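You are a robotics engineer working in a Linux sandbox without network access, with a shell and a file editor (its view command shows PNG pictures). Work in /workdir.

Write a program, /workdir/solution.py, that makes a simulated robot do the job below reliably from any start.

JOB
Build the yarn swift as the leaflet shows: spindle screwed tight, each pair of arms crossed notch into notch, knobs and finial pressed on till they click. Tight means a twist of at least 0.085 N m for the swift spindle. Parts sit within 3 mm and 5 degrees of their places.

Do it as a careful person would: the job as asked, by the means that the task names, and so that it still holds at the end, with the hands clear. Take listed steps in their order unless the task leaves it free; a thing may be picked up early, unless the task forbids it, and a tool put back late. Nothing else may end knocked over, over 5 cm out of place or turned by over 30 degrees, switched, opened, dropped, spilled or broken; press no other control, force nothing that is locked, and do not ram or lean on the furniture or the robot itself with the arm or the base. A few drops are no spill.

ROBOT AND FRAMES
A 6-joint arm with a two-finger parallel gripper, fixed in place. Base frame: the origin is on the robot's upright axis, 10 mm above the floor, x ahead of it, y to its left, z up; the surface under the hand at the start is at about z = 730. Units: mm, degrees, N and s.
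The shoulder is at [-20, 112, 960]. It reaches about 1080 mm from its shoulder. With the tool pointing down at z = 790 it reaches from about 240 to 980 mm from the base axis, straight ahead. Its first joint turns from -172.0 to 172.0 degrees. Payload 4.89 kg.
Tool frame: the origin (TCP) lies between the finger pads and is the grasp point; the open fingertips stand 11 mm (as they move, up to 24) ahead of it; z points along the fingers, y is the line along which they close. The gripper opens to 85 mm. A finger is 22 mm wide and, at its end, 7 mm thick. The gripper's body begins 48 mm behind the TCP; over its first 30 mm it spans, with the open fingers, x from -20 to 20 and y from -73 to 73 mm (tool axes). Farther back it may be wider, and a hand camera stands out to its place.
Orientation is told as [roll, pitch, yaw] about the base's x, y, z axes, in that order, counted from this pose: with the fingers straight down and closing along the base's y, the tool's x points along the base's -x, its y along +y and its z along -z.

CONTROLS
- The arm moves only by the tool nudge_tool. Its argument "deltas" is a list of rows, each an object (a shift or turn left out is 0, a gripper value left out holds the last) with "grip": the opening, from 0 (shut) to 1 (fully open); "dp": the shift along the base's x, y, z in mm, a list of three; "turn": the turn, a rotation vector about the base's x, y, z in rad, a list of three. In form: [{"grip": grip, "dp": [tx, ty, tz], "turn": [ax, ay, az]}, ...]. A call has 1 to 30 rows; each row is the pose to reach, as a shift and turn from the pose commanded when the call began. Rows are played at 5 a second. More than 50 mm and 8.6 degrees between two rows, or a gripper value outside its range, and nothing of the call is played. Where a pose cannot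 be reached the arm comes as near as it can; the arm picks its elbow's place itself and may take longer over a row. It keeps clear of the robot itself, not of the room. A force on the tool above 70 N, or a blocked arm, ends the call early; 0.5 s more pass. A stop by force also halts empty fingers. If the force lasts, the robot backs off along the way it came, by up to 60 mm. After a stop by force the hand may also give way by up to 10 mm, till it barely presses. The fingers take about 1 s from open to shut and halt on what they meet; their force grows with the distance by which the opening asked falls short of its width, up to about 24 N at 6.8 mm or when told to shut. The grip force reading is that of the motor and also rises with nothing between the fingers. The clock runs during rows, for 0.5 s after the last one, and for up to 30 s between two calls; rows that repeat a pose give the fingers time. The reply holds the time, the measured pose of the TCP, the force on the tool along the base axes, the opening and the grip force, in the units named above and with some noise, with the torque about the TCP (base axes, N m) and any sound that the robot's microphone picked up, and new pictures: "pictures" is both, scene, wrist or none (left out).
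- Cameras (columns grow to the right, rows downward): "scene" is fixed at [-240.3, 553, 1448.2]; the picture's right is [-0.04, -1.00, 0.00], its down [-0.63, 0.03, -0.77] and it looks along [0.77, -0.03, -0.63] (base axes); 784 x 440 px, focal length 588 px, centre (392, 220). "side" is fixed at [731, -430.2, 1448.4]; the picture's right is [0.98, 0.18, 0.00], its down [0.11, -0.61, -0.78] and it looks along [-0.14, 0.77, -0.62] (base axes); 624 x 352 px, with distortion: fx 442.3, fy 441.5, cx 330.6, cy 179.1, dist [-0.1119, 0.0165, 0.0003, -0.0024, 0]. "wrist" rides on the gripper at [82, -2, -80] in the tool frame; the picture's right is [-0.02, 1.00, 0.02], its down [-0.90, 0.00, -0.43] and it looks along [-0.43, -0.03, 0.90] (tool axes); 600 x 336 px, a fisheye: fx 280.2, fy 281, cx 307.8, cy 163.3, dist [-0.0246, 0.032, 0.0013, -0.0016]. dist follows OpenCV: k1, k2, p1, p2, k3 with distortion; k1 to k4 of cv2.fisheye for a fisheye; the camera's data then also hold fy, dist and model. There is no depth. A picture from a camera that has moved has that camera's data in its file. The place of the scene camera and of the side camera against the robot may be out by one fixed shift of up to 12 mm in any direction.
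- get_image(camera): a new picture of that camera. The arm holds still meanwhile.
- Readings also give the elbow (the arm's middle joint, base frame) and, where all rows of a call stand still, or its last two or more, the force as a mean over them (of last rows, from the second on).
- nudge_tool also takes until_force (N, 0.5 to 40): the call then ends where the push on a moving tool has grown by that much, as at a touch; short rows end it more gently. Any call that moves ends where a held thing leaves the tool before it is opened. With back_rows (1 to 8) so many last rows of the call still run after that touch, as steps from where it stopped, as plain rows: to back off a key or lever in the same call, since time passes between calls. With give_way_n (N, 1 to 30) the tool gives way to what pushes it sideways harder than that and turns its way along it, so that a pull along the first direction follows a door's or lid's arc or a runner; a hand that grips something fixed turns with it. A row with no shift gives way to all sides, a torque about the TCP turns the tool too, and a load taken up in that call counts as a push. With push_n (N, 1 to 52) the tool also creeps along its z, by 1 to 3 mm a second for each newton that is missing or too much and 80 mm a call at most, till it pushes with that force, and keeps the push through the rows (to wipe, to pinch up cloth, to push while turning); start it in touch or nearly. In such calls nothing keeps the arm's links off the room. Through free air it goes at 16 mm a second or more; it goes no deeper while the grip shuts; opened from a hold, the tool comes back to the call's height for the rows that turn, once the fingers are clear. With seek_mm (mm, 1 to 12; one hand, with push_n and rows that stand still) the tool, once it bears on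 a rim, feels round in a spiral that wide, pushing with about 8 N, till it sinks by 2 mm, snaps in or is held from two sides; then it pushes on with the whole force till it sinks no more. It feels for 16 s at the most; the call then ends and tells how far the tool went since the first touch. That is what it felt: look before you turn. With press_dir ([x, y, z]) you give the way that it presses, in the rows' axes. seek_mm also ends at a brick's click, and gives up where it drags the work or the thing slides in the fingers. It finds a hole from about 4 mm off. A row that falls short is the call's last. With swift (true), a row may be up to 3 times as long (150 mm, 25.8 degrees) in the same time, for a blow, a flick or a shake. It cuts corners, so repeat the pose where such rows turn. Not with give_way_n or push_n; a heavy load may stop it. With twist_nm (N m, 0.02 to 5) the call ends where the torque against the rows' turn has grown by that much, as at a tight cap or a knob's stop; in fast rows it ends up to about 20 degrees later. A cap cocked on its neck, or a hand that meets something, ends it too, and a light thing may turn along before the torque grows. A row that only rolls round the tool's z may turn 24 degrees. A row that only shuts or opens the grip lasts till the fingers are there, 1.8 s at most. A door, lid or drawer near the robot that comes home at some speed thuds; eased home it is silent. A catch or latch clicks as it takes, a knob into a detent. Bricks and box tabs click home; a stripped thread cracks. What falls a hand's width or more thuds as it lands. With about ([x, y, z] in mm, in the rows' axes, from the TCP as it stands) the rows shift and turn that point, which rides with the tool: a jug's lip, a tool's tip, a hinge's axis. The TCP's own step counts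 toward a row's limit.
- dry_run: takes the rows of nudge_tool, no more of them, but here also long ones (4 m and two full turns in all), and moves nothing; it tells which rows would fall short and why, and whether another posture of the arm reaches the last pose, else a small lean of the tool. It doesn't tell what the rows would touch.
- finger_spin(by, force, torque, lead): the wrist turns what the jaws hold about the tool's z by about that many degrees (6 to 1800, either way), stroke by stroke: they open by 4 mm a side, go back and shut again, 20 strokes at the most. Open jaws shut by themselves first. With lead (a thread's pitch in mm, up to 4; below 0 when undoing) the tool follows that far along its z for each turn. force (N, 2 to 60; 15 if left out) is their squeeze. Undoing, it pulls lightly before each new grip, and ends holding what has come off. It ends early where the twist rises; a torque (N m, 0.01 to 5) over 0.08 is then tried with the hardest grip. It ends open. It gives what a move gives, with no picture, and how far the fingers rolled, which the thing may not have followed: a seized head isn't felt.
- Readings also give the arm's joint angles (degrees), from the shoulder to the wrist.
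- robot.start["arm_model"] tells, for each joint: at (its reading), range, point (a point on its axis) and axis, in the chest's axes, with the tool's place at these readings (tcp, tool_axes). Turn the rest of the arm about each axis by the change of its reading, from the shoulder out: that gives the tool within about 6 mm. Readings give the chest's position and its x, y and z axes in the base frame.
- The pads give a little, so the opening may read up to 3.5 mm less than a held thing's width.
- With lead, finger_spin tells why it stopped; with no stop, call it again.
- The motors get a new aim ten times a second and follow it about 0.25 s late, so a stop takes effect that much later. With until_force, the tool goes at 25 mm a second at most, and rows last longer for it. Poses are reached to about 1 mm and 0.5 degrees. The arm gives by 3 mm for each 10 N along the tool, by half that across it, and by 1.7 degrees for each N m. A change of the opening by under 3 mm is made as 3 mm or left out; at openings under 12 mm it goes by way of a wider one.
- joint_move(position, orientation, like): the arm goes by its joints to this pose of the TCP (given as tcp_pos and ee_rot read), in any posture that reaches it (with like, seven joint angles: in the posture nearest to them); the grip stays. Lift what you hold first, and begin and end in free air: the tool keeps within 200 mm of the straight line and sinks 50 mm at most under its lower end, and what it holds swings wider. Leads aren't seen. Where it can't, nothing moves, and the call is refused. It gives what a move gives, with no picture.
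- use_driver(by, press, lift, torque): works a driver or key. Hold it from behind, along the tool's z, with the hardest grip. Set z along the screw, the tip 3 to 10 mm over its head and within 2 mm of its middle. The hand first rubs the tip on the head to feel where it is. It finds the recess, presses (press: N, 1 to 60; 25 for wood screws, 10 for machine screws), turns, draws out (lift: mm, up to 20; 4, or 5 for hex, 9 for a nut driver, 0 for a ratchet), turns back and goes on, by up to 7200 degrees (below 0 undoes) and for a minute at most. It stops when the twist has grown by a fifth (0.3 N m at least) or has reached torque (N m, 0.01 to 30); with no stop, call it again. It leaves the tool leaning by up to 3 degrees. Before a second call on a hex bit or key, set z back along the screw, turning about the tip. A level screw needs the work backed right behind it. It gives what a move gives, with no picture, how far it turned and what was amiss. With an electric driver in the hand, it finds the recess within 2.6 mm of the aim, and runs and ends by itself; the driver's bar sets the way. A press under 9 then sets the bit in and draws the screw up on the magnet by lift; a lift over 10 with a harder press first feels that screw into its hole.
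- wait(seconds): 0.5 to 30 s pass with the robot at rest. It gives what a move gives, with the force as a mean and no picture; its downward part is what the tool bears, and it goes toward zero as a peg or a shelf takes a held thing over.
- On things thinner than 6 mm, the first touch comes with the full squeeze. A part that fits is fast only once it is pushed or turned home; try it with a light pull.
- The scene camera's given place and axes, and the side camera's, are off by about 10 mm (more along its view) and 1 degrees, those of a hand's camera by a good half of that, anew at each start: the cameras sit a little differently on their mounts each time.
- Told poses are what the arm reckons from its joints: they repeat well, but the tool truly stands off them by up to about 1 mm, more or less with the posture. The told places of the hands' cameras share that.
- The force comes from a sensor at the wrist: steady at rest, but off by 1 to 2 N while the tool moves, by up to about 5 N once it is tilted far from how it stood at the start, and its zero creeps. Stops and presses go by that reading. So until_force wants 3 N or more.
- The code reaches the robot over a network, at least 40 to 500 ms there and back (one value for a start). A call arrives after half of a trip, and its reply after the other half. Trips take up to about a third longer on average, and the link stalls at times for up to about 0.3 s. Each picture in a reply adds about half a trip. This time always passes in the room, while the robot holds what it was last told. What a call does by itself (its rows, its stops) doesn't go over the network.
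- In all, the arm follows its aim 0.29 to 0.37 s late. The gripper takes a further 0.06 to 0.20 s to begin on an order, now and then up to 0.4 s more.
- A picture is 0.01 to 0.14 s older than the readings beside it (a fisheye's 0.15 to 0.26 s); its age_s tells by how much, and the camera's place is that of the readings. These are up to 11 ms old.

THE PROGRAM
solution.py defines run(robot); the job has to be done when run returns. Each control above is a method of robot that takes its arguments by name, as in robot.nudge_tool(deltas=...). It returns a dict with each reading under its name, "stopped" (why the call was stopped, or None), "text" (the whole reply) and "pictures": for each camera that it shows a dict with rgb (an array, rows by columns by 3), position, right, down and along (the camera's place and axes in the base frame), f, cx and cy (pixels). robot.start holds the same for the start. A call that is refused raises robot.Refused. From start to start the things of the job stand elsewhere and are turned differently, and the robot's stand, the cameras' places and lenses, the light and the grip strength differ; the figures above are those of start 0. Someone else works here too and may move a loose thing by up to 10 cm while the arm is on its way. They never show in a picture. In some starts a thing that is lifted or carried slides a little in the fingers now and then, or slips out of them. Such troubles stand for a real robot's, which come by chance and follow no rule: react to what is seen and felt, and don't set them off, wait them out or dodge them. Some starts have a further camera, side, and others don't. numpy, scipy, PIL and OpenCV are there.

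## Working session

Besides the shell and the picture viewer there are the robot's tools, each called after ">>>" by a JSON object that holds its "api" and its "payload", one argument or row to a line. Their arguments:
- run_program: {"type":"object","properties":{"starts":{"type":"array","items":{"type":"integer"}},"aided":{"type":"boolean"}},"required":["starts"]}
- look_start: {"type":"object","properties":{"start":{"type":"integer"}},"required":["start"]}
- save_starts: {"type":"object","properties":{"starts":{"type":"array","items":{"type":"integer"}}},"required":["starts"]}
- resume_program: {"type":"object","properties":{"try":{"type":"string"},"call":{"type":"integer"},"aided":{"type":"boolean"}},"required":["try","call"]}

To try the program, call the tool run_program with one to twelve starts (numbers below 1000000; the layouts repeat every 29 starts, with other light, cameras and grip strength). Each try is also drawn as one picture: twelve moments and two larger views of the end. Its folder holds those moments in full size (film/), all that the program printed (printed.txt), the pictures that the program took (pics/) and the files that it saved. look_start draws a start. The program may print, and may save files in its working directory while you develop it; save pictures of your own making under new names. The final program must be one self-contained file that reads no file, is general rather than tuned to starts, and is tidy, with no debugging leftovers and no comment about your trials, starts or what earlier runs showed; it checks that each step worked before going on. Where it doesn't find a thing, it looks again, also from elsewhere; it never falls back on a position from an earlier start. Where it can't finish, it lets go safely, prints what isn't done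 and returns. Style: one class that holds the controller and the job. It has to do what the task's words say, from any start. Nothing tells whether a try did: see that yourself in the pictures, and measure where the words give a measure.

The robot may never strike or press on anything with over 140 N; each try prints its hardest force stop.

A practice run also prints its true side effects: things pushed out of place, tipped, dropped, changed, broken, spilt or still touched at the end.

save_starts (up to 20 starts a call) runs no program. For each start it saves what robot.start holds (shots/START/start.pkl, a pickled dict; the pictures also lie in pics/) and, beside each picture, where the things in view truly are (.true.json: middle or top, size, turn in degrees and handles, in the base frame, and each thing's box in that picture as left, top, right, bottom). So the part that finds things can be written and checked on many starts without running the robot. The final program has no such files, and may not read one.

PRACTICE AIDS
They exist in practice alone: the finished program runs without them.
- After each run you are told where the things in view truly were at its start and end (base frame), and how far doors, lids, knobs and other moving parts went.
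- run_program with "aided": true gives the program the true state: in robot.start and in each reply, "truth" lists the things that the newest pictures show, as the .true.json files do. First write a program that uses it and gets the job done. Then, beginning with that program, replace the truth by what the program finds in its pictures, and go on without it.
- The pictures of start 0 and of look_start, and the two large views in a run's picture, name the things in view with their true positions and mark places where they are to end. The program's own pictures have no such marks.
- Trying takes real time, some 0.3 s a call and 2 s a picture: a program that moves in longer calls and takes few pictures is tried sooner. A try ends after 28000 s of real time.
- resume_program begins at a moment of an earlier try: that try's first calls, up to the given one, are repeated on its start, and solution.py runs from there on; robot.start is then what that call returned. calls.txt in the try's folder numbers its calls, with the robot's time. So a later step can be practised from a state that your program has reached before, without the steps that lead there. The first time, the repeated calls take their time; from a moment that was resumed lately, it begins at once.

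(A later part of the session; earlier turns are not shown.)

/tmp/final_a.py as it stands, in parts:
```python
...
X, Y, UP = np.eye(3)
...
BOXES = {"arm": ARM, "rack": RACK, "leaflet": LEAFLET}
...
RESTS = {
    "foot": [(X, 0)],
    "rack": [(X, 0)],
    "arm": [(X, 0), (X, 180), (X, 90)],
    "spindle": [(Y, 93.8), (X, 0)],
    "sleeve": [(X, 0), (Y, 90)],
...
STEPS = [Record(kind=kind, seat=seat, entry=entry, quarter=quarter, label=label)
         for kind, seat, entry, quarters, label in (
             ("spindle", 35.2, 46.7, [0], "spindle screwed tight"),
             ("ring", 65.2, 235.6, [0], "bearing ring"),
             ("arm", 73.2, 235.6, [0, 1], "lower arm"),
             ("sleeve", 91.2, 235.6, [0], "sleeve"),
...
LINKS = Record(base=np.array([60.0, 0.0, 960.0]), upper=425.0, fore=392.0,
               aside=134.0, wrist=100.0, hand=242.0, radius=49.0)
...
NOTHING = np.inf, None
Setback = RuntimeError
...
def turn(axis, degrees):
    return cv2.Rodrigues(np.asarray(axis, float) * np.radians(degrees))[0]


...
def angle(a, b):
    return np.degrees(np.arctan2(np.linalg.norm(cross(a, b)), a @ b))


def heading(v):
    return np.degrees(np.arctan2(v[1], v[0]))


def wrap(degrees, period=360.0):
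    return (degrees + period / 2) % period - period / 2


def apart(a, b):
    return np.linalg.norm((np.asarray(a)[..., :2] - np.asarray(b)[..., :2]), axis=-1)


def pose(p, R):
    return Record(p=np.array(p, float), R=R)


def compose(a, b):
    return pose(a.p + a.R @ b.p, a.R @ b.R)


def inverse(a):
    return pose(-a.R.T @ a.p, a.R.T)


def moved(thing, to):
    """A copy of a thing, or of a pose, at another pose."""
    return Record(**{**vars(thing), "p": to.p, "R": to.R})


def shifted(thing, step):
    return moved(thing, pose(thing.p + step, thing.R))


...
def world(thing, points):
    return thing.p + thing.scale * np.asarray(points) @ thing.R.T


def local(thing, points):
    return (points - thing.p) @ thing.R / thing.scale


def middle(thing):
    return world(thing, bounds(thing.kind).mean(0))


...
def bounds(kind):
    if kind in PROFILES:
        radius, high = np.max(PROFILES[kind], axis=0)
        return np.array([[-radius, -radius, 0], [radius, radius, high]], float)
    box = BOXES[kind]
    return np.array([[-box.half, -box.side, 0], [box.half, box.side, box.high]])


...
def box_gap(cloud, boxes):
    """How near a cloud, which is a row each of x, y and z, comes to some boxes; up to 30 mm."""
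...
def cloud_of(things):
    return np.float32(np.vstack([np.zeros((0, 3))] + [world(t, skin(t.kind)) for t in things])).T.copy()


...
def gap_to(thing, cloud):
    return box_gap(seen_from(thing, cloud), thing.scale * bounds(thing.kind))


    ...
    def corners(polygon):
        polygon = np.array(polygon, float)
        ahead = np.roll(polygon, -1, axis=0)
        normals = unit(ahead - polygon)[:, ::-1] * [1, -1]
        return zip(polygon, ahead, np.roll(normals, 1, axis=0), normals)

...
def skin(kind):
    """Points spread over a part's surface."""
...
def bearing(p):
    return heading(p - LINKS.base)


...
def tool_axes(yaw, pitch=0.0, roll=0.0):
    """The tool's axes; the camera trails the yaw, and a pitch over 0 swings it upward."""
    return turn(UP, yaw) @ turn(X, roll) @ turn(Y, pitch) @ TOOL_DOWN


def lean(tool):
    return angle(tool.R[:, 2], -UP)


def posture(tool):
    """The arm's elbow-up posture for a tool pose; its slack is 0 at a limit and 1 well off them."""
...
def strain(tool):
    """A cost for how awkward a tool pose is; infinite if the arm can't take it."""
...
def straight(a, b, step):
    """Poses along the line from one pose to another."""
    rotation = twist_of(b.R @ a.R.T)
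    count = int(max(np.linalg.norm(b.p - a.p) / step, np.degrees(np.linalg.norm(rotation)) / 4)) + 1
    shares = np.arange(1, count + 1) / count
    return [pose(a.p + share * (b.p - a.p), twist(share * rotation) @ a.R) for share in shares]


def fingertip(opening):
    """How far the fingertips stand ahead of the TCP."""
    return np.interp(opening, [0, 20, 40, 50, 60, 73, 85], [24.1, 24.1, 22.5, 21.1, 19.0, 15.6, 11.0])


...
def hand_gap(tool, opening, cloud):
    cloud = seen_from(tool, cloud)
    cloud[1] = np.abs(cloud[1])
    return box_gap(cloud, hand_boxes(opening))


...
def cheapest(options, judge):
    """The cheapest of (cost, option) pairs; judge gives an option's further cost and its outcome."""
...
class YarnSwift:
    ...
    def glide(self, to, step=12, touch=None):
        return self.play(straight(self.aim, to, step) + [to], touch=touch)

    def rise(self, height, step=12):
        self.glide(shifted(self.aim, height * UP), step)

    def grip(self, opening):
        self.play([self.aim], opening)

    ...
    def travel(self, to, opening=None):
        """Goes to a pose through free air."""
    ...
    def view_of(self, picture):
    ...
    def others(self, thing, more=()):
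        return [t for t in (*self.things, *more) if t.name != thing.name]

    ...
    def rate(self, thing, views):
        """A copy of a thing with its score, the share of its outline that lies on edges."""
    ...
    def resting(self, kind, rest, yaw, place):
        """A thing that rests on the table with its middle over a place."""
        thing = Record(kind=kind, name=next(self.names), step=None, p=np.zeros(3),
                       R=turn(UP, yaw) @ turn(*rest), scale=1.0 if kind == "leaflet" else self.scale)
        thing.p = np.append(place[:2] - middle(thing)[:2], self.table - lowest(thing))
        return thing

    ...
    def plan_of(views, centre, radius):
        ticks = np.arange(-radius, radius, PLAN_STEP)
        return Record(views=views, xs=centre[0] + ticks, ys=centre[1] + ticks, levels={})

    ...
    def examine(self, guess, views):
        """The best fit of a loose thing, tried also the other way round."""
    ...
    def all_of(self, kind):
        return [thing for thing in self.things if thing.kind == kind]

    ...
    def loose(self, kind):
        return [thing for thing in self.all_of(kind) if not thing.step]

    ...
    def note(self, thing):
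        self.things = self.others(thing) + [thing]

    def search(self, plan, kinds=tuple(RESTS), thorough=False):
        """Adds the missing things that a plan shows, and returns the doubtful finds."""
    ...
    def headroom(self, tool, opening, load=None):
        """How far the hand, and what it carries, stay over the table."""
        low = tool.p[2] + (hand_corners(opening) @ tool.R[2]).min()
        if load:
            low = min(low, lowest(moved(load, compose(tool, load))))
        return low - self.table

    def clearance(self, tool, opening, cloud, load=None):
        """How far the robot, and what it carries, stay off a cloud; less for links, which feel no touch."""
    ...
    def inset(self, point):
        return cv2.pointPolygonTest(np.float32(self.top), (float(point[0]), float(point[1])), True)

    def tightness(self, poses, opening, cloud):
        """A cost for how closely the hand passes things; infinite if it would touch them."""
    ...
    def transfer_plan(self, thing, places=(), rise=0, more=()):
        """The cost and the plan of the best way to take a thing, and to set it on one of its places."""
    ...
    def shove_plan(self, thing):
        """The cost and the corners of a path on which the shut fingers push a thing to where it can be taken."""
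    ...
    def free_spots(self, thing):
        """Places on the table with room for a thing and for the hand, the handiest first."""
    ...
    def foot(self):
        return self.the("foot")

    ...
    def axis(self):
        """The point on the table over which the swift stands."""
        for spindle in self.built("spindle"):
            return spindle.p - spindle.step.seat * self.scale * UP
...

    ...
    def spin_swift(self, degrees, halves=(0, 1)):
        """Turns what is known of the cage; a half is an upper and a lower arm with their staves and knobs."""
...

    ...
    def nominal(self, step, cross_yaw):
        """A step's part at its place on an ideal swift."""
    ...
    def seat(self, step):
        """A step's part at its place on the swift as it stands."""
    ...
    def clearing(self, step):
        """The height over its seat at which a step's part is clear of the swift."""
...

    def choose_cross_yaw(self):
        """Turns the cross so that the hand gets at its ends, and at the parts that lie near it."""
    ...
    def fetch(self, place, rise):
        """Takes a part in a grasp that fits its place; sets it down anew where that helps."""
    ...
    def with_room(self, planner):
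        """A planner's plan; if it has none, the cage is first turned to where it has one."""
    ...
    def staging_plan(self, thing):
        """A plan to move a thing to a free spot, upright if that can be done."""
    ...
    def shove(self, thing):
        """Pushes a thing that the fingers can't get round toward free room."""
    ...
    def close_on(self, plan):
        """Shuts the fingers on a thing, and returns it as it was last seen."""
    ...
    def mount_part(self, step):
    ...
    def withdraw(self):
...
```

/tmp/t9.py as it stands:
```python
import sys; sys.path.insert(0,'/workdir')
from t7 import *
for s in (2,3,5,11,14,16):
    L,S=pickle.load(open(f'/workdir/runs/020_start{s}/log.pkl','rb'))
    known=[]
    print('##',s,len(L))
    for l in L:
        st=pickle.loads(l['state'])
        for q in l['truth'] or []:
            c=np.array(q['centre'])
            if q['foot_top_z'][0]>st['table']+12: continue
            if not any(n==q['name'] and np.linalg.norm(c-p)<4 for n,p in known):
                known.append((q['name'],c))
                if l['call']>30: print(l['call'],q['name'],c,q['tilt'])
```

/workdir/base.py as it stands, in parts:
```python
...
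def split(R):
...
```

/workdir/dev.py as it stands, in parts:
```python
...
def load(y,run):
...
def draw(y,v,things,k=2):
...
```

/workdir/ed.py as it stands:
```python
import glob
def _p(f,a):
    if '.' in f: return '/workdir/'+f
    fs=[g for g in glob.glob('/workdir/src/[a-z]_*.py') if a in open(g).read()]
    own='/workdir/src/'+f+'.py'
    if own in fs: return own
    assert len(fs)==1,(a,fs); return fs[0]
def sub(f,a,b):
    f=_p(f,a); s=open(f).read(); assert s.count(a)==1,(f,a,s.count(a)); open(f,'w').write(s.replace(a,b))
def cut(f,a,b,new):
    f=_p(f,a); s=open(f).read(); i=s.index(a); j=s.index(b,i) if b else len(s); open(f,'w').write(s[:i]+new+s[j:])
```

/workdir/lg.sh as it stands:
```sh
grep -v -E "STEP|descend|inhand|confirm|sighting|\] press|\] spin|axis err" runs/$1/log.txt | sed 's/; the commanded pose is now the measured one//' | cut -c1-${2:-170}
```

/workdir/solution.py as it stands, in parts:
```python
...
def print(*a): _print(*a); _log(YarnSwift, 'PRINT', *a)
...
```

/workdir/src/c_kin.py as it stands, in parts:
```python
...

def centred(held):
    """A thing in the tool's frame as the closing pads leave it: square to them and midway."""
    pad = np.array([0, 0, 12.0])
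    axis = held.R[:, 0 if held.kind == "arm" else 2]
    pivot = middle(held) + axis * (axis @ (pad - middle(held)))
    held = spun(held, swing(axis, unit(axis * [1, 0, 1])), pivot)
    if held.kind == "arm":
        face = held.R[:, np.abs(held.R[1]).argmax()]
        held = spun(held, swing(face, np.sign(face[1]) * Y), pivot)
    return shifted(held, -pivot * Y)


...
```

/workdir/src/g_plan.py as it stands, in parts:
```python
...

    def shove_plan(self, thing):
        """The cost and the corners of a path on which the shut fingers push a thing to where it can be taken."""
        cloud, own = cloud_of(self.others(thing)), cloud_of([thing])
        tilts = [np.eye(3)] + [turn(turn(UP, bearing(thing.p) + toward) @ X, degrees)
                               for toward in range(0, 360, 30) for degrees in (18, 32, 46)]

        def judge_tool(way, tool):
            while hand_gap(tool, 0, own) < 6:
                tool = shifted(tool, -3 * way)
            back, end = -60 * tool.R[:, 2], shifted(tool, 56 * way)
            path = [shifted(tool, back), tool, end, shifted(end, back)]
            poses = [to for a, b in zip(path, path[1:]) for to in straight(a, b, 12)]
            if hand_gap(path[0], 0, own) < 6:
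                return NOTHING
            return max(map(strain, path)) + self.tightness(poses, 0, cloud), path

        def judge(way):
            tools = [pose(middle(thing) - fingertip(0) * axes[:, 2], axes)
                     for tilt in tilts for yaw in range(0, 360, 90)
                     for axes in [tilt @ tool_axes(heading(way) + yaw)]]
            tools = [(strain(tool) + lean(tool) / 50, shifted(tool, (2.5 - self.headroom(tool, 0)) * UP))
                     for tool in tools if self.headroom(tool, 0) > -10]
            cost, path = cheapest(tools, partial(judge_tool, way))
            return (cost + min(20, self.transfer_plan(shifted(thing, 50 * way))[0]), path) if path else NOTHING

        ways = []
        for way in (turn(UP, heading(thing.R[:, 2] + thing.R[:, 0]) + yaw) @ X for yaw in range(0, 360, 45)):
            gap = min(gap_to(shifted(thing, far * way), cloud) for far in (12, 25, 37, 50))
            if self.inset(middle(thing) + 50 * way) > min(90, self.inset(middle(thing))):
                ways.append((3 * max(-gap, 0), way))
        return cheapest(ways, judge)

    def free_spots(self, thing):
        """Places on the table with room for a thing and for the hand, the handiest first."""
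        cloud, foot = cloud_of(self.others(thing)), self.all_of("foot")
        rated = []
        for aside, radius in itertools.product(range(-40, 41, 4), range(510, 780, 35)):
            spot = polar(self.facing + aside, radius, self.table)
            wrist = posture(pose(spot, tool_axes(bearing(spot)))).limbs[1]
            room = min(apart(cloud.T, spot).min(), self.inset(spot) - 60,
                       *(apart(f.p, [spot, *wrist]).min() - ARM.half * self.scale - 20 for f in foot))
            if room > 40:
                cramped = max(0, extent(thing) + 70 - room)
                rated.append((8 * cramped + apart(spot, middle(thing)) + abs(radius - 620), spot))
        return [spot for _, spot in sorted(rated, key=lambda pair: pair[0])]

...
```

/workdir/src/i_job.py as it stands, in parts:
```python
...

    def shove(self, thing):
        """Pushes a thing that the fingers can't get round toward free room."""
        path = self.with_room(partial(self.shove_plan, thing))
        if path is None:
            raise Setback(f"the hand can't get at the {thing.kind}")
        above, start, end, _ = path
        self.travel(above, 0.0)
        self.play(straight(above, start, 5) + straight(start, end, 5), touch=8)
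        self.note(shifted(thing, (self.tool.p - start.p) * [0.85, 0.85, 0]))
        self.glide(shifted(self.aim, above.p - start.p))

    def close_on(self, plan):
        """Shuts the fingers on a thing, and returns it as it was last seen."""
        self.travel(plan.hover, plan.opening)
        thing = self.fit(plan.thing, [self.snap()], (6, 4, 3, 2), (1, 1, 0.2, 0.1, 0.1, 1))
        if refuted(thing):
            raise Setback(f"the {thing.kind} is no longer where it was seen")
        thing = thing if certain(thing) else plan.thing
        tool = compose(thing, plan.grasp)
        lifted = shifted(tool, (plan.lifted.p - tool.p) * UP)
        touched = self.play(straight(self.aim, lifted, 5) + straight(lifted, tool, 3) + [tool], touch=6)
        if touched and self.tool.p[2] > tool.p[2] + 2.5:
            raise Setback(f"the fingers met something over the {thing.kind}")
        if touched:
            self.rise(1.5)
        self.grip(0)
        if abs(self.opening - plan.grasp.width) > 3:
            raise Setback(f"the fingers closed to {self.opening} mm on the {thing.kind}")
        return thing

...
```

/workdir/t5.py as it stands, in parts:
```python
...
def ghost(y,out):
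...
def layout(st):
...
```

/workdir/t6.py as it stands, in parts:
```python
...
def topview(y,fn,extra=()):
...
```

```bash
cd /workdir; cp /tmp/final_a.py solution.py; export OMP_NUM_THREADS=1 OPENBLAS_NUM_THREADS=1; cat runs/036_start117/log.txt | cut -c1-400; cat dev.py | head -30; cat > t24.py <<'E'
from t5 import *
for r in ['026_start30','030_start59','033_start88','036_start117']:
    y=layout(r); y.log=lambda *a:0
    f=y.all_of('finial'); l=y.all_of('leaflet')[0]
    print(r,'scale',round(y.scale,3),'table',round(y.table),'foot',y.foot().p,round(apart(y.foot().p,LINKS.base)),'leaf',l.p,round(l.scale,3),round(heading(l.R[:,0])-bearing(y.foot().p)),round(apart(l.p,y.foot().p)))
    for t in f:
        print('   finial',middle(t),round(apart(middle(t),LINKS.base)),'yaw',round(wrap(heading(t.R[:,2])-bearing(middle(t)))),round(angle(t.R[:,2],UP)),'in leaf',(middle(t)-l.p)@turn(UP,heading(l.R[:,0])),round(t.score,2),'inset',y.inset(middle(t)), 'cost',y.transfer_plan(t)[0],y.staging_plan(t)[0],y.shove_plan(t)[0])
E
python3 t24.py
```

```text
[50] close foot 0.75
[50] scale 0.9247 742.79 [2.14 1.66 2.02] [ 0.01 -0.13 -0.85] missing [] foot [687.49 415.81 742.8 ] 753 fo0.45 ar0.85 ar0.83 ar0.81 ar0.80 ri0.89 co0.83 kn0.89 kn0.88 kn0.84 kn0.83 le0.67 ra0.77 sp0.72 sl0.87 st0.85 st0.83 st0.82 st0.78 fi0.75
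import glob,pickle,time,sys
from mont import mont
def source():
    parts=[open(f).read() for f in sorted(glob.glob('/workdir/src/[a-z]_*.py'))]
    if not glob.glob('/workdir/src/d_*'): parts.insert(3,'\nclass YarnSwift:\n')
    return ''.join(parts)
open('/tmp/sol.py','w').write(source())
exec(compile(source(),'/tmp/sol.py','exec'))
def blank():
    y=YarnSwift.__new__(YarnSwift); y.mount=pose([0,0,0],np.eye(3)); y.calibrated=False; y.table=740.; y.scale=1.; y.things=[]; y.names=itertools.count(); y.held=None; y.setbacks=0
    return y
def load(y,run):
    L=pickle.load(open(f'/workdir/runs/{run}/log.pkl','rb')); V=[]
    for l in L:
        if l['cam']!='wrist': continue
        y.tool=pose(l['p'],l['R']); y.opening=l['w']; v=y.view_of(l['c']); v.truth=l['truth']; v.tag=l['tag']; V.append(v)
    return V
def draw(y,v,things,k=2):
    im=cv2.resize(v.lens['rgb'][:,:,::-1].copy(),None,fx=k,fy=k,interpolation=cv2.INTER_CUBIC)
    for t in things:
        o=y.outline(t,v,y.others(t))
        for u in project(v,world(t,o.points))*k+(k-1)/2: cv2.circle(im,(int(round(u[0])),int(round(u[1]))),1 if k>1 else 0,(0,255,0),-1)
    cs,_=cv2.findContours(np.uint8(v.free),cv2.RETR_LIST,cv2.CHAIN_APPROX_NONE); cv2.drawContours(im,[np.int32(c*k) for c in cs],-1,(255,0,0),1)
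    return im
026_start30 scale 0.924 table 743 foot [687.81 415.47 742.93] 753 leaf [924.38 567.58 886.8 ] 1.105 -84 281
   finial [727.54 752.34 755.88] 1006 yaw 164 90 in leaf [-267.91  -33.27 -130.92] 0.43 inset 159.03003586396298 cost inf inf inf
030_start59 scale 0.924 table 744 foot [687.54 415.04 743.91] 752 leaf [909.1  574.5  878.39] 1.03 -84 273
   finial [727.23 752.05 756.81] 1005 yaw 165 90 in leaf [-252.84  -25.91 -121.58] 0.56 inset 170.6401331700793 cost inf inf inf
033_start88 scale 0.924 table 744 foot [688.2  414.99 743.85] 753 leaf [879.17 593.07 860.58] 0.88 -84 261
   finial [728.69 753.64 756.79] 1008 yaw 162 90 in leaf [-219.61  -14.12 -103.79] 0.55 inset 232.04120676813665 cost inf inf inf
036_start117 scale 0.925 table 743 foot [687.49 415.81 742.8 ] 753 leaf [908.37 575.79 878.91] 1.03 -84 273
   finial [726.96 752.84 755.81] 1006 yaw 165 90 in leaf [-252.02  -27.23 -123.1 ] 0.75 inset 185.73470679686844 cost inf inf inf
```

```bash
cd /workdir; export OMP_NUM_THREADS=1 OPENBLAS_NUM_THREADS=1; for r in 030_start59 033_start88; do sh lg.sh $r | grep -E "fin|PRINT"; echo; done; (python3 t5.py 036_start117 > /tmp/g1.txt 2>&1 &) ; python3 t5.py 030_start59; sleep 5; cat /tmp/g1.txt
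```

```text
[50] closer ['finial'] ['fin(729,754,756.8)0.39', 'fin(193,212,755.8)0.34', 'fin(437,500,790.8)0.28', 'fin(256,991,756.8)0.28']
[57] faint finial [727.23 752.05 756.81] 0.56
[64] faint finial [190.42 215.66 756.83] 0.28
[71] faint finial [438.76 514.5  756.88] 0.54
[123] !! finger_spin None the twist at the wrist rose to the torque asked for
[249] pick fin(727,751,756.7)0.60 lean 38 grasp [19.58  0.   24.64] gap 2.0
[400] PRINT Setback: the knob is no longer where it was seen.
[509] pick fin(327,552,761.6)0.66 lean 0 grasp [ 0.    0.   25.48] gap 9.0
[551] PRINT Setback: the knob did not click home.
[557] UPDATE gone [] new ['fin(625,518,791.2)0.65']
[669] pick fin(559,599,791.3)0.70 lean 0 grasp [ 0.    0.   25.48] gap 9.0
[703] pick fin(301,603,761.6)0.64 lean 0 grasp [ 0.    0.   25.48] gap 9.0
[734] PRINT Setback: the finial did not go on.
[765] PRINT Setback: the finial did not go on.
[781] UPDATE gone ['fin(684,180,761.5)0.70'] new ['fin(678,174,756.6)0.73']
[785] pick fin(679,174,756.7)0.73 lean 44 grasp [-15.64   0.    26.18] gap 9.0
[814] PRINT The swift is built.

[119] !! finger_spin None the twist at the wrist rose to the torque asked for
[494] UPDATE gone ['fin(739,799,756.7)0.58'] new ['fin(700,798,756.7)0.71']
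[498] pick fin(700,798,756.6)0.66 lean 45 grasp [18.64  0.   26.18] gap 9.0
[629] pick fin(561,602,791.5)0.83 lean 0 grasp [ 0.    0.   25.48] gap 9.0
[667] pick fin(364,574,761.7)0.66 lean 0 grasp [ 0.    0.   25.48] gap 9.0
[696] PRINT The swift is built.

030_start59 44 r752 yaw -45 (14s) sp:3/3 sp:47/46 sp:0/0 ri:38/39 ar:0/0 ar:0/0 sl:0/0 st:0/0 fi:37/54g2 st:0/0 st:0/0 st:0/0 ar:0/0 ar:0/0 kn:0/0 kn:0/0 kn:0/0 kn:0/0 | co:0/0 fi:0/0 ra:0/0 slid67/28 T41 P0 T90 P0 T90 P0 T90 P0 T-41 ra:0/0 slid67/28 fi:0/0 | co:0/0 fi:0/0 P0
```

```bash
cd /workdir; sleep 20; cat /tmp/g1.txt; pgrep -fa t5.py; sh lg.sh 033_start88 | grep -n -B3 -A3 "UPDATE gone \['fin"; cmp solution.py /tmp/final_a.py
```

```text
036_start117 53 r752 yaw -45 (16s) sp:3/3 sp:39/54 sp:0/0 ri:38/39 ar:0/0 ar:0/0 sl:0/0 st:0/0 fi:37/54g2 st:0/0 st:0/0 st:0/0 ar:0/0 ar:0/0 kn:0/0 kn:0/0 kn:0/0 kn:0/0 | co:0/0 fi:0/0 ra:0/0 slid67/28 T41 P0 T-89 P0 T-90 P0 T-90 P0 T-41 ra:0/0 slid67/28 fi:0/0 | co:0/0 fi:0/0 P0
27-[454] pick col(589,253,749.2)0.73 lean 0 grasp [ 0.    0.   24.67] gap 9.0
28-[479] pushed 19.84 lash 5.5 left 1.55 skew -2.57 [ 0.4 -1.  -0.3]
29-[490] pushed -16.85 lash 7.05 left 2.3 skew 3.05 [-0.2 -1.3 -0.5]
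30:[494] UPDATE gone ['fin(739,799,756.7)0.58'] new ['fin(700,798,756.7)0.71']
31-[498] pick fin(700,798,756.6)0.66 lean 45 grasp [18.64  0.   26.18] gap 9.0
32-[513] prop 245.52 32.27
33-[513] pick rac(498,548,753.3)0.86 lean 0 grasp [-34.     0.    23.64] gap 9.0
```

```bash
cd /workdir; export OMP_NUM_THREADS=1 OPENBLAS_NUM_THREADS=1; cat > t24.py <<'E'
from t5 import *
y=layout('036_start117'); y.log=lambda *a:0
t=y.all_of('finial')[0]; leaf=y.all_of('leaflet'); y.cross_yaw=bearing(y.foot().p)-45
cl=cloud_of(leaf)
cage=[y.nominal(s,y.cross_yaw) for s in STEPS[:-2]]
res=[]
width=28*y.scale
tips = np.array([[-11, 0, fingertip(width)], [11, 0, fingertip(width)]])
for low in (2,6,-3):
  for slant in range(14,160,8):
    for depth in (12,9,6,4,2):
      for way in (1,-1):
        axes = tool_axes(0, -way * slant); corners = tips @ axes.T
        g=pose([way * (depth - (way * corners[:, 0]).max()), 0, low - corners[:, 2].min()],axes)
        level = t.R @ turn(UP, heading(t.R[2]))
        for spin in range(0,360,6):
            tw=moved(t,pose(t.p,level@turn(UP,spin))); tool=compose(tw,g)
            if lean(tool)>70: continue
            a=posture(tool)
            if a.slack<0: continue
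            op=width+4
            h=y.headroom(tool,op)
            if h<0.5: continue
            res.append((round(y.clearance(tool,op,cl),1),round(y.clearance(tool,op,cloud_of(cage)),1) if len(res)%1==0 else 0,low,slant,depth,way,spin,round(lean(tool)),round(a.slack,2),round(h,1)))
res.sort(reverse=True)
print('gap cage low slant depth way spin lean slack head')
for r in res[:12]: print(*r)
print()
for r in [r for r in res if r[4]>=4 and r[2]==2 and r[7]<=62][:12]: print(*r)
E
time python3 t24.py
```

```text
gap cage low slant depth way spin lean slack head
10.3 11.9 6 54 2 -1 24 42 0.73 2.3
9.8 10.9 6 46 2 -1 24 49 1 2.2
8.1 10.5 2 46 2 -1 24 49 1 2.2
8.0 11.5 2 54 2 -1 24 42 0.57 2.3
6.9 10.0 -3 46 2 -1 24 49 1 2.2
5.6 2.9 6 54 2 -1 18 40 1 4.4
5.4 1.8 6 46 2 -1 18 47 1 4.2
4.8 2.5 6 54 4 -1 18 40 1 2.5
4.7 1.6 6 46 4 -1 18 47 1 2.3
4.6 2.4 2 54 2 -1 18 40 0.93 4.4
4.4 1.4 2 46 2 -1 18 47 1 4.2
4.3 2.0 6 54 6 -1 18 40 1 0.6

3.6 1.1 2 46 4 -1 18 47 1 2.3
3.2 2.0 2 54 4 -1 18 40 0.93 2.5
1.6 1.5 2 54 6 -1 18 40 0.93 0.6
1.1 -6.9 2 54 4 -1 12 38 1 4.7
1.1 -7.4 2 54 6 -1 12 38 1 2.7
-0.6 -8.1 2 46 4 -1 12 45 1 4.5
-0.8 -8.4 2 46 6 -1 12 45 1 2.5
-2.5 -8.5 2 62 4 -1 6 29 0.63 7.0
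-2.5 -14.9 2 54 4 -1 6 36 1 7.0
-2.5 -15.6 2 54 6 -1 6 36 1 5.0
-3.0 -9.2 2 62 6 -1 6 29 0.63 5.0
-3.1 -17.8 2 46 6 -1 6 44 1 4.7
real	0m1.963s
user	0m1.783s
sys	0m0.078s
```

```bash
cd /workdir; ls runs/035_start117/pics | tail -12; cat runs/035_start117/pics/622_wrist.json; python3 -c "
import cv2,numpy as np
ims=[cv2.imread('runs/035_start117/pics/%s_wrist.png'%k) for k in ('620','622')]
cv2.imwrite('/tmp/a.png',np.vstack([cv2.resize(i,None,fx=1.7,fy=1.7,interpolation=cv2.INTER_CUBIC) for i in ims]))"
```

```text
664_wrist.json
664_wrist.png
668_wrist.json
668_wrist.png
670_wrist.json
670_wrist.png
672_wrist.json
672_wrist.png
675_wrist.json
675_wrist.png
677_wrist.json
677_wrist.pngcat: runs/035_start117/pics/622_wrist.json: No such file or directory
[ WARN:0@0.006] global loadsave.cpp:275 findDecoder imread_('runs/035_start117/pics/620_wrist.png'): can't open/read file: check file path/integrity
[ WARN:0@0.007] global loadsave.cpp:275 findDecoder imread_('runs/035_start117/pics/622_wrist.png'): can't open/read file: check file path/integrity
Traceback (most recent call last):
  File "<string>", line 4, in <module>
    cv2.imwrite('/tmp/a.png',np.vstack([cv2.resize(i,None,fx=1.7,fy=1.7,interpolation=cv2.INTER_CUBIC) for i in ims]))
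                                        ~~~~~~~~~~^^^^^^^^^^^^^^^^^^^^^^^^^^^^^^^^^^^^^^^^^^^^^^^^^^^^
cv2.error: OpenCV(4.12.0) /io/opencv/modules/imgproc/src/resize.cpp:4208: error: (-215:Assertion failed) !ssize.empty() in function 'resize'
```

```bash
cd /workdir; cat runs/035_start117/pics/677_wrist.json; python3 -c "
import cv2,numpy as np
ims=[cv2.imread('runs/035_start117/pics/%s_wrist.png'%k) for k in ('675','677')]
cv2.imwrite('/tmp/a.png',np.vstack([cv2.resize(i,None,fx=1.6,fy=1.6,interpolation=cv2.INTER_CUBIC) for i in ims]))"
```

```text
{"position": [544.7, 735.0, 936.1], "right": [-0.3253, 0.9455, 0.0089], "down": [0.4211, 0.1364, 0.8967], "along": [0.8466, 0.2955, -0.4426], "f": 258.4, "cx": 308.6, "cy": 166.5, "fy": 259.2, "dist": [0.0177, 0.0092, 0.0008, -0.0007], "model": "fisheye", "age_s": 0.2}
```

View /tmp/a.png

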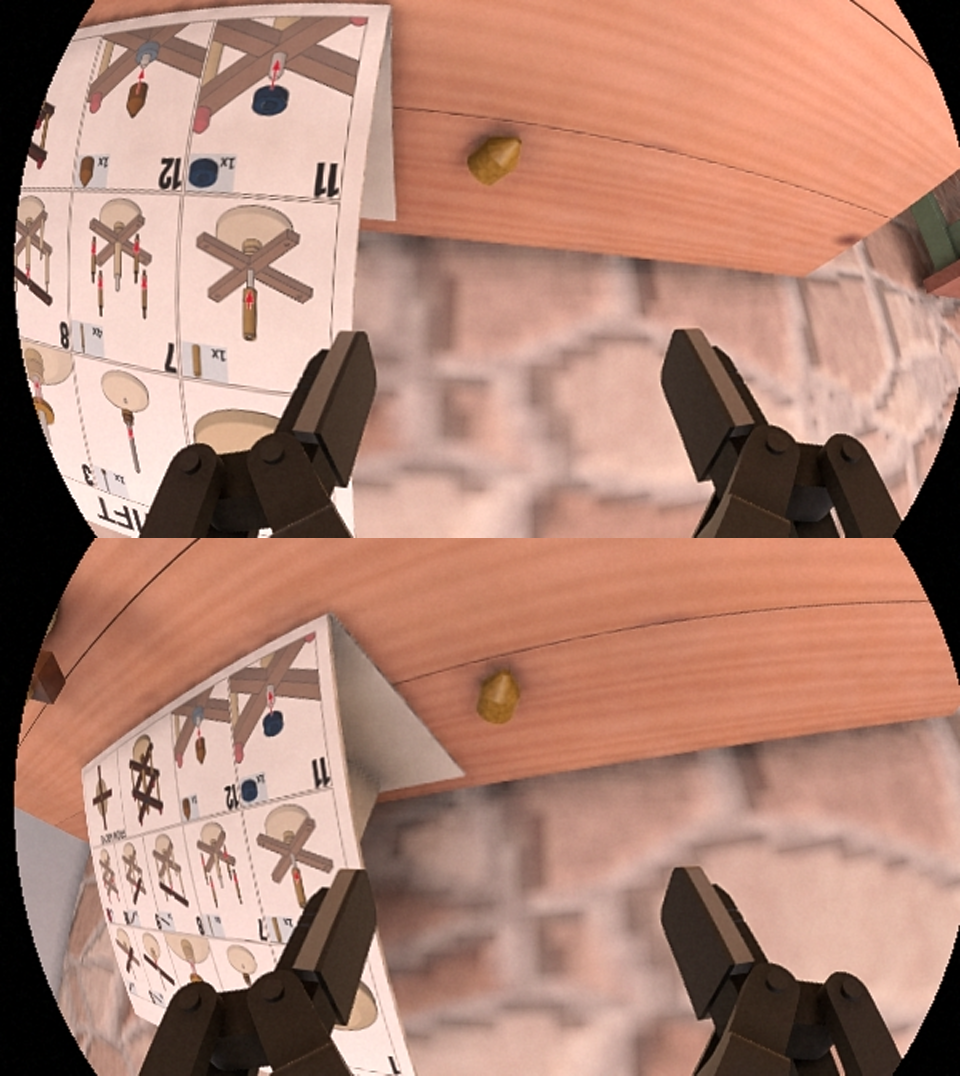

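```bash
cd /workdir; export OMP_NUM_THREADS=1 OPENBLAS_NUM_THREADS=1; cat > t25.py <<'E'
# views of a final-build run (no log), using the state of a debug run of the same start
from t5 import *
import json
def plain_views(y,run,lo=0,hi=9999,opening=85):
    told=compose(inverse(y.view.tool),y.view.told); V=[]
    for f in sorted(glob.glob(f'/workdir/runs/{run}/pics/*_wrist.png')):
        k=int(os.path.basename(f).split('_')[0])
        if lo<=k<=hi:
            c=json.load(open(f[:-3]+'json')); c['rgb']=cv2.imread(f)[:,:,::-1].copy()
            cam=pose(c['position'],Rotation.from_matrix(np.c_[c['right'],c['down'],c['along']]).as_matrix())
            y.tool=compose(cam,inverse(told)); y.opening=opening; v=y.view_of(c); v.k=k; V.append(v)
    return V
if __name__=='__main__':
    y=layout('036_start117'); V=plain_views(y,'035_start117',675,677)
    cv2.imwrite('/tmp/a.png',cv2.resize(np.vstack([draw(y,v,y.all_of('leaflet')+y.all_of('finial')) for v in V]),None,fx=.75,fy=.75,interpolation=cv2.INTER_AREA))
    t=y.examine(y.all_of('finial')[0],V); print(middle(t),t.score)
E
python3 t25.py
```

```text
[726.87 751.66 754.66] 0.07501856924716317
```

View /tmp/a.png

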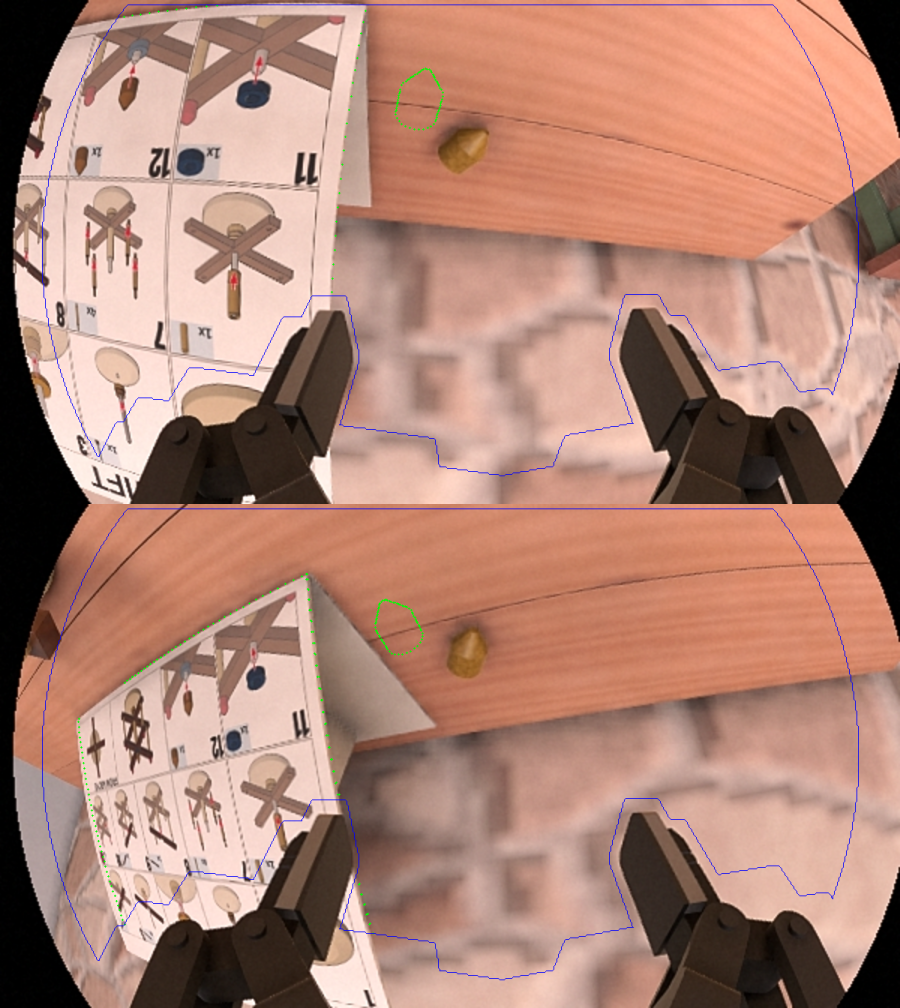

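```bash
cd /workdir; export OMP_NUM_THREADS=1 OPENBLAS_NUM_THREADS=1; cat > t24.py <<'E'
from t25 import *
y=layout('036_start117'); y.log=lambda *a:0
t0=y.all_of('finial')[0]
V=plain_views(y,'035_start117',660,677)
y.things=y.all_of('leaflet')+y.all_of('foot')+y.all_of('rack')
y.search(y.plan_of(V,middle(t0),200),('finial',)); t=y.all_of('finial')[0]; pickle.dump(t,open('/tmp/fin117.pkl','wb'))
print(middle(t),t.score,round(apart(middle(t),LINKS.base)),'yaw',round(wrap(heading(t.R[:,2])-bearing(middle(t)))),round(angle(t.R[:,2],UP)),'inset',y.inset(middle(t)))
print('no cage',y.transfer_plan(t)[0],y.staging_plan(t)[0],y.shove_plan(t)[0])
y.cross_yaw=-12; y.things+=[y.nominal(s,y.cross_yaw) for s in STEPS[:-2]]
for d in range(-40,41,20):
    y.spin_swift(d); print(d,y.transfer_plan(t)[0],y.staging_plan(t)[0],y.shove_plan(t)[0]); y.spin_swift(-d)
y.things=y.all_of('leaflet')
for lo in range(480,660,60):
  for v in plain_views(y,'035_start117',lo,lo+59):
    a,b=y.rate(t0,[v]),y.rate(t,[v])
    if a.shown>20 and np.linalg.norm(v.p-t.p)<400: print(v.k,'%.2f %.2f'%(a.score,b.score),end=' | ')
E
time python3 t24.py
```

```text
[735.34 806.84 755.93] 0.8050170980682938 1052 yaw 139 90 inset 146.40598736389043
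no cage inf inf 23.071605777512367
-40 inf inf inf
-20 inf inf inf
0 inf inf inf
20 inf inf inf
40 inf inf inf
504 0.28 0.00 | 506 0.60 0.01 | 508 0.66 0.01 | 523 0.49 0.00 | 525 0.57 0.01 | 527 0.63 0.03 | 529 0.57 0.01 | 531 0.55 0.01 | 551 0.01 0.83 | 553 0.02 0.86 | 555 0.02 0.70 | 557 0.00 0.84 | 576 0.01 0.82 | 578 0.01 0.76 | 592 0.00 0.00 | 595 0.00 0.84 | 597 0.03 0.78 | 612 0.00 0.00 | 615 0.01 0.82 | 617 0.02 0.79 | 631 0.00 0.00 | 635 0.01 0.79 | 637 0.01 0.72 | 651 0.02 0.00 | 654 0.00 0.84 | 656 0.03 0.69 | 
real	0m9.453s
user	0m9.271s
sys	0m0.100s
```

```bash
cd /workdir; cp -r src /tmp/src_run035; cat t9.py; ls runs | grep -E "^0(25|26|30|33|34|36)" | tr '\n' ' '
```

```text
# planning after random drops
from t5 import *
rng=np.random.default_rng(int(sys.argv[1]))
def true_gap(t,y):
    P=world(t,skin(t.kind)); g=30
    for o in y.others(t):
        if o.kind=='leaflet':
            q=local(o,P); g=min(g,box_gap(np.float32(q.T),[[-222,-170,-200],[222,158,1]]))
        elif o.kind in BOXES: g=min(g,gap_to(o,np.float32(P.T)))
        else:
            q=local(o,P); r,_,h=bounds(o.kind)[1]; g=min(g,np.maximum(np.hypot(q[:,0],q[:,1])-r,np.maximum(-q[:,2],q[:,2]-h)).min())
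    return g+2.7
for st in sys.argv[2:]:
    y=layout(int(st)); out=[]; ghost(y,out); t0=time.time()
    y.cross_yaw=y.roomy_yaw=y.choose_cross_yaw(); res=[]
    def settle(*a):
        for t in y.loose('arm'):
            if .3<abs(t.R[2,2])<.9: y.note(moved(t,y.resting('arm',(X,0 if t.R[2,2]>0 else 180),heading(t.R[:,0]),middle(t))))
    y.update=settle
    for k,s in enumerate(STEPS):
        keep=(list(y.things),y.aim,y.opening)
        t=y.choose(y.seat(s)); rests=RESTS[t.kind]
        rest=next((r for r in rests if r[0] is Y),rests[0]) if rng.random()<.8 else rests[rng.integers(len(rests))]
        if t.kind=='collar' and rng.random()<.7: rest=rests[0]
        if t.kind=='arm': rest=(X,90)
        for _ in range(200):
            yaw=rng.uniform(0,360) if t.kind!='arm' else heading(t.R[:,0])+rng.normal()*5
            d=moved(t,y.resting(t.kind,rest,yaw,middle(t)+rng.normal(size=3)*30))
            if true_gap(d,y)>5.5: break
        way=turn(UP,yaw+90*rng.choice([-1,1]))@X
        for _ in range(int(rng.uniform(20,100))*(t.kind!='arm')):
            e=shifted(d,2*way)
            if true_gap(e,y)<3 or y.inset(middle(e))<20: break
            d=e
        y.note(d); del out[:]; t1=time.time()
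        try: y.build(s); res.append('+'.join(out)+('(%ds)'%(time.time()-t1))*(time.time()-t1>15))
        except Setback as e:
            import traceback; Lc=[f.f_locals for f,_ in traceback.walk_tb(e.__traceback__)][-1]
            for q in Lc.get('ends',[]): res.append('\n   %s %.1f %s'%(q.at,q.gap,''.join(str(int(q.free.get(tuple(v),2))) for v in q.vias)))
            res.append('\n  FAIL %d %s %s %s r%d (%ds)\n'%(k,t.kind,e,out,apart(middle(d),LINKS.base),time.time()-t1)); y.aim,y.opening=keep[1:]; y.tool=y.aim
            topview(y,f'/tmp/fail{st}_{k}.png',y.loose(t.kind))
            pickle.dump({k:v for k,v in vars(y).items() if not callable(v) and k not in('names','robot','view')},open(f'/tmp/fail{st}_{k}.pkl','wb'))
            if not y.held: y.things=y.others(y.loose(t.kind)[0])
            y.held=None; y.note(y.seat(s)); y.fast.add(y.part_of(s).name)
    print(st,round(time.time()-t0),*res,flush=True)
025_start33 025_start35 025_start36 025_start38 025_start41 025_start44 025_start49 025_start52 025_start53 025_start54 025_start55 025_start57 026_start30 026_start42 026_start46 026_start65 026_start73 026_start82 026_start84 026_start86 030_start59 030_start60 030_start61 030_start71 030_start77 030_start83 033_start100 033_start107 033_start113 033_start88 033_start91 033_start93 033_start95 033_start96 033_start98 033_start99 034_start101 034_start103 034_start105 034_start108 034_start109 034_start110 034_start114 034_start87 034_start92 034_start97 036_start117 
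```

```bash
cd /workdir; export OMP_NUM_THREADS=1 OPENBLAS_NUM_THREADS=1; python3 - <<'E'
from ed import *
sub('c_kin','''def centred(held):''','''def pinches(thing):
    """Tool poses, each with an opening, from which the fingers close level on a thing, square to it or not."""
    points = world(thing, skin(thing.kind)) - middle(thing)
    for yaw, pitch in itertools.product(range(0, 360, 12), (-34, -22, 0, 22, 34, 45, 56)):
        axes = tool_axes(yaw, pitch)
        across = points @ axes[:, 1]
        corner = np.clip(20 * axes[2, 0], -11, 11)
        tool = pose(middle(thing) + axes @ [corner, (across.min() + across.max()) / 2, -fingertip(0)], axes)
        tool.opening = round(np.ptp(across)) + 10
        if tool.opening < 65:
            yield tool


def pushes(thing, way):
    """Tool poses with the fingertips shut at a thing's middle, and square to a way."""
    tilts = [turn(turn(UP, bearing(thing.p) + toward) @ X, degrees)
             for toward in range(0, 360, 30) for degrees in (18, 32, 46)]
    for tilt, yaw in itertools.product([np.eye(3)] + tilts, range(0, 360, 90)):
        axes = tilt @ tool_axes(heading(way) + yaw)
        yield Record(p=middle(thing) - fingertip(0) * axes[:, 2], R=axes, opening=0)


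def centred(held):''')
cut('g_plan','    def shove_plan(self, thing):','    def free_spots(','''    def shove_plan(self, thing):
        """The cost and the corners of a path on which the fingers drag or push a thing to where it can be taken."""
        cloud, own = cloud_of(self.others(thing)), cloud_of([thing])

        def lowered(tools):
            tools = [shifted(tool, (2.5 - self.headroom(tool, 0)) * UP) for tool in tools
                     if self.headroom(tool, 0) > -10]
            return [(strain(tool) + lean(tool) / 50 + 3 * (not tool.opening), tool) for tool in tools]

        def judge_tool(way, tool):
            while not tool.opening and hand_gap(tool, 0, own) < 6:
                tool = shifted(tool, -3 * way)
            back, end = -60 * tool.R[:, 2], shifted(tool, 56 * way)
            path = [shifted(tool, back), tool, end, shifted(end, back)]
            poses = [to for a, b in zip(path, path[1:]) for to in straight(a, b, 12)]
            if min(hand_gap(at, tool.opening, own) for at in path[:2]) < 4:
                return NOTHING
            return max(map(strain, path)) + self.tightness(poses, tool.opening, cloud), path

        def judge(way):
            cost, path = cheapest(grips + lowered(pushes(thing, way)), partial(judge_tool, way))
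            return (cost + min(20, self.transfer_plan(shifted(thing, 50 * way))[0]), path) if path else NOTHING

        grips = [(cost, tool) for cost, tool in lowered(pinches(thing))
                 if cost + self.tightness([tool], tool.opening, cloud) < np.inf]
        ways = []
        for way in (turn(UP, heading(thing.R[:, 2] + thing.R[:, 0]) + yaw) @ X for yaw in range(0, 360, 45)):
            gap = min(gap_to(shifted(thing, far * way), cloud) for far in (12, 25, 37, 50))
            goal = middle(thing) + 50 * way
            if self.inset(goal) > min(90, self.inset(middle(thing))):
                ways.append((3 * max(-gap, 0) + max(0, abs(apart(goal, LINKS.base) - 620) - 200) / 25, way))
        return cheapest(ways, judge)

''')
cut('i_job','    def shove(self, thing):','    def close_on(','''    def shove(self, thing):
        """Drags or pushes a thing that the fingers can't take properly toward free room."""
        path = self.with_room(partial(self.shove_plan, thing))
        if path is None:
            raise Setback(f"the hand can't get at the {thing.kind}")
        above, start, end, _ = path
        self.log("shove", thing.kind, middle(thing), start.opening, lean(start), end.p - start.p)
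        self.travel(above, start.opening)
        if not self.glide(start, 5, touch=8):
            self.grip(0)
            self.glide(end, 5, touch=8)
            self.note(shifted(thing, (self.tool.p - start.p) * [0.9, 0.9, 0]))
            self.grip(start.opening)
        self.glide(shifted(self.aim, above.p - start.p))

''')
E
cat > t24.py <<'E'
from t25 import *
y=layout('036_start117'); y.log=lambda *a:0
t0=y.all_of('finial')[0]; t1=pickle.load(open('/tmp/fin117.pkl','rb'))
base=y.all_of('leaflet')+y.all_of('foot')+y.all_of('rack')
for t in (t0,t1):
    y.things=base+[t]; y.cross_yaw=-12; y.things+=[y.nominal(s,y.cross_yaw) for s in STEPS[:-2]]
    for d in range(-40,41,20):
        y.spin_swift(d); c0=time.time(); c,p=y.shove_plan(t); print(d,y.staging_plan(t)[0],round(c,1),p and (p[1].opening,round(lean(p[1])),round(heading(p[1].R[:,2])-heading(t.R[:,2])),p[2].p-p[1].p,round(y.clearance(p[1],p[1].opening,cloud_of(y.others(t))),1),(middle(t)-p[1].p)@p[1].R),round(time.time()-c0,1)); y.spin_swift(-d)
E
python3 t24.py
```

```text
-40 inf 16.7 (42, 45, 146, array([-46.49, -31.23,   0.  ]), 8.1, array([-3.56,  4.3 , 16.66])) 1.6
-20 inf 12.6 (42, 45, 146, array([-46.49, -31.23,   0.  ]), 8.1, array([-3.56,  4.3 , 16.66])) 1.8
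0 inf 11.3 (42, 45, 146, array([-46.49, -31.23,   0.  ]), 8.1, array([-3.56,  4.3 , 16.66])) 1.6
20 inf 11.3 (42, 45, 146, array([-46.49, -31.23,   0.  ]), 8.1, array([-3.56,  4.3 , 16.66])) 2.0
40 inf 12.1 (42, 45, 146, array([-46.49, -31.23,   0.  ]), 8.1, array([-3.56,  4.3 , 16.66])) 1.6
-40 inf inf None 0.7
-20 inf 15.9 (40, 56, 195, array([-55.28,  -8.96,   0.  ]), np.float64(3.0), array([-2.18, -2.01, 18.15])) 1.1
0 inf 14.4 (40, 56, 195, array([-32.75, -45.43,   0.  ]), np.float64(6.4), array([-2.18, -2.01, 18.15])) 1.1
20 inf inf None 0.7
40 inf inf None 0.7
```

```bash
cd /workdir; export OMP_NUM_THREADS=1 OPENBLAS_NUM_THREADS=1; python3 - <<'E'
from ed import *
sub('i_job','''        if not self.glide(start, 5, touch=8):
            self.grip(0)
            self.glide(end, 5, touch=8)
''','''        if self.glide(start, 5, touch=8):
            self.rise(2)
        if np.linalg.norm(self.tool.p - start.p) < 7:
            self.grip(0)
            self.glide(shifted(self.aim, end.p - start.p + UP), 5, touch=8)
''')
E
cat > t26.py <<'E'
# planning for a small part at random places with the whole cage standing
from t5 import *
rng=np.random.default_rng(int(sys.argv[1]))
def true_gap(t,y):
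    P=world(t,skin(t.kind)); g=30
    for o in y.others(t):
        if o.kind=='leaflet':
            q=local(o,P); g=min(g,box_gap(np.float32(q.T),[[-222,-170,-200],[222,158,1]]))
        elif o.kind in BOXES: g=min(g,gap_to(o,np.float32(P.T)))
        else:
            q=local(o,P); r,_,h=bounds(o.kind)[1]; g=min(g,np.maximum(np.hypot(q[:,0],q[:,1])-r,np.maximum(-q[:,2],q[:,2]-h)).min())
    return g
for st in sys.argv[2:]:
    y=layout(st); out=[]; ghost(y,out); t0=time.time()
    y.cross_yaw=y.roomy_yaw=y.choose_cross_yaw(); res=[]
    start=list(y.things); y.withdraw(); aim=y.aim
    for n in range(8):
        kind=['finial','knob','stave','collar'][n%4]
        k=max(i for i,s in enumerate(STEPS) if s.kind==kind)
        src=[t for t in start if t.kind==kind]; t=src[rng.integers(len(src))]
        y.cross_yaw=y.roomy_yaw; y.things=[q for q in start if q.kind in ('foot','rack','leaflet')]
        y.things+=[y.nominal(s,y.cross_yaw) for s in STEPS[:k]]; y.aim=y.tool=aim; y.held=None; y.setbacks=0
        rests=[r for r in RESTS[kind] if r[0] is Y] if kind!='collar' else RESTS[kind]
        for _ in range(500):
            c=(middle(t),100) if n<4 else (y.axis(),260)
            d=moved(t,y.resting(kind,rests[rng.integers(len(rests))],rng.uniform(0,360),c[0]+turn(UP,rng.uniform(0,360))@X*c[1]*rng.random()**.5))
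            if true_gap(d,y)>.5 and y.inset(middle(d))>40: break
        y.note(d); del out[:]; t1=time.time()
        try: y.fetch(y.seat(STEPS[k]),y.clearing(STEPS[k])); y.mount_part(STEPS[k]); res.append(kind[0]+'S'*out.count('SHOVE')+'T'*any(o[0]=='T' for o in out))
        except Setback as e:
            res.append('\n  FAIL %d %s %s %s r%d foot%d gap%.0f inset%d (%ds)\n'%(n,kind,e,out,apart(middle(d),LINKS.base),apart(middle(d),y.axis()),true_gap(d,y),y.inset(middle(d)),time.time()-t1))
            topview(y,f'/tmp/fail{st}_{n}.png',y.loose(t.kind))
            pickle.dump({k:v for k,v in vars(y).items() if not callable(v) and k not in('names','robot','view')},open(f'/tmp/fail{st}_{n}.pkl','wb'))
    print(st,round(time.time()-t0),*res,flush=True)
E
python3 - <<'E' > /tmp/lay.txt
import glob,os
seen={}
for r in sorted(glob.glob('/workdir/runs/0[23]*/log.pkl'),reverse=True):
    n=r.split('/')[-2]
    if int(n[:3])>=25 and int(n[:3]) in (25,26,30,33,34,36): seen.setdefault(int(n.split('start')[1])%29,n)
print(*[seen[k] for k in sorted(seen)],sep='\n')
E
wc -l /tmp/lay.txt; (python3 t26.py 1 $(sed -n '1~2p' /tmp/lay.txt) > /tmp/s1.txt 2>&1 &); timeout 560 python3 t26.py 2 $(sed -n '2~2p' /tmp/lay.txt) > /tmp/s2.txt 2>&1; cat /tmp/s1.txt /tmp/s2.txt
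```

```text
29 /tmp/lay.txt
034_start87 52 f k s c f kT s c
030_start60 76 f k s c f kS 
  FAIL 6 stave the hand can't get at the stave ['SHOVE', 'SHOVE', 'SHOVE', 'SHOVE'] r930 foot133 gap4 inset273 (43s)
 c
033_start91 25 f 
  FAIL 1 knob the hand can't get at the knob ['SHOVE'] r1098 foot498 gap30 inset104 (5s)
 s c f k s c
033_start93 43 f k s c f kT s c
033_start95 78 fT k sSSS c f kT s c
034_start97 170 
  FAIL 0 finial no grasp suits the finial ['SHOVE', 'T-40', 'T39', 'SHOVE', 'SHOVE', 'T-40', 'T40', 'SHOVE', 'SHOVE', 'T-40', 'T40'] r838 foot172 gap7 inset252 (145s)
 k s c f k s c
033_start99 40 
  FAIL 0 finial the hand can't get at the finial ['SHOVE'] r963 foot279 gap30 inset254 (19s)
 k s c f k s c
036_start117 39 f k s c f kT s c
030_start61 22 f k s c f k s c
034_start92 46 f k s c fT k s c
026_start65 67 f 
  FAIL 1 knob the hand can't get at the knob ['SHOVE'] r908 foot142 gap30 inset220 (18s)
 s c f 
  FAIL 5 knob the hand can't get at the knob ['SHOVE'] r882 foot101 gap6 inset248 (22s)
 s c
033_start96 38 f kT s c f k s c
033_start98 60 f kT s c f k s c
033_start100 43 f k s c f 
  FAIL 5 knob the hand can't get at the knob ['SHOVE'] r860 foot175 gap4 inset360 (25s)
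 s c
026_start73 41 f kST s c f k sT c
026_start46 115 f k s c f k s 
  FAIL 7 collar the hand can't get at the collar ['SHOVE', 'T30', 'T-30', 'SHOVE'] r852 foot135 gap10 inset294 (66s)
```

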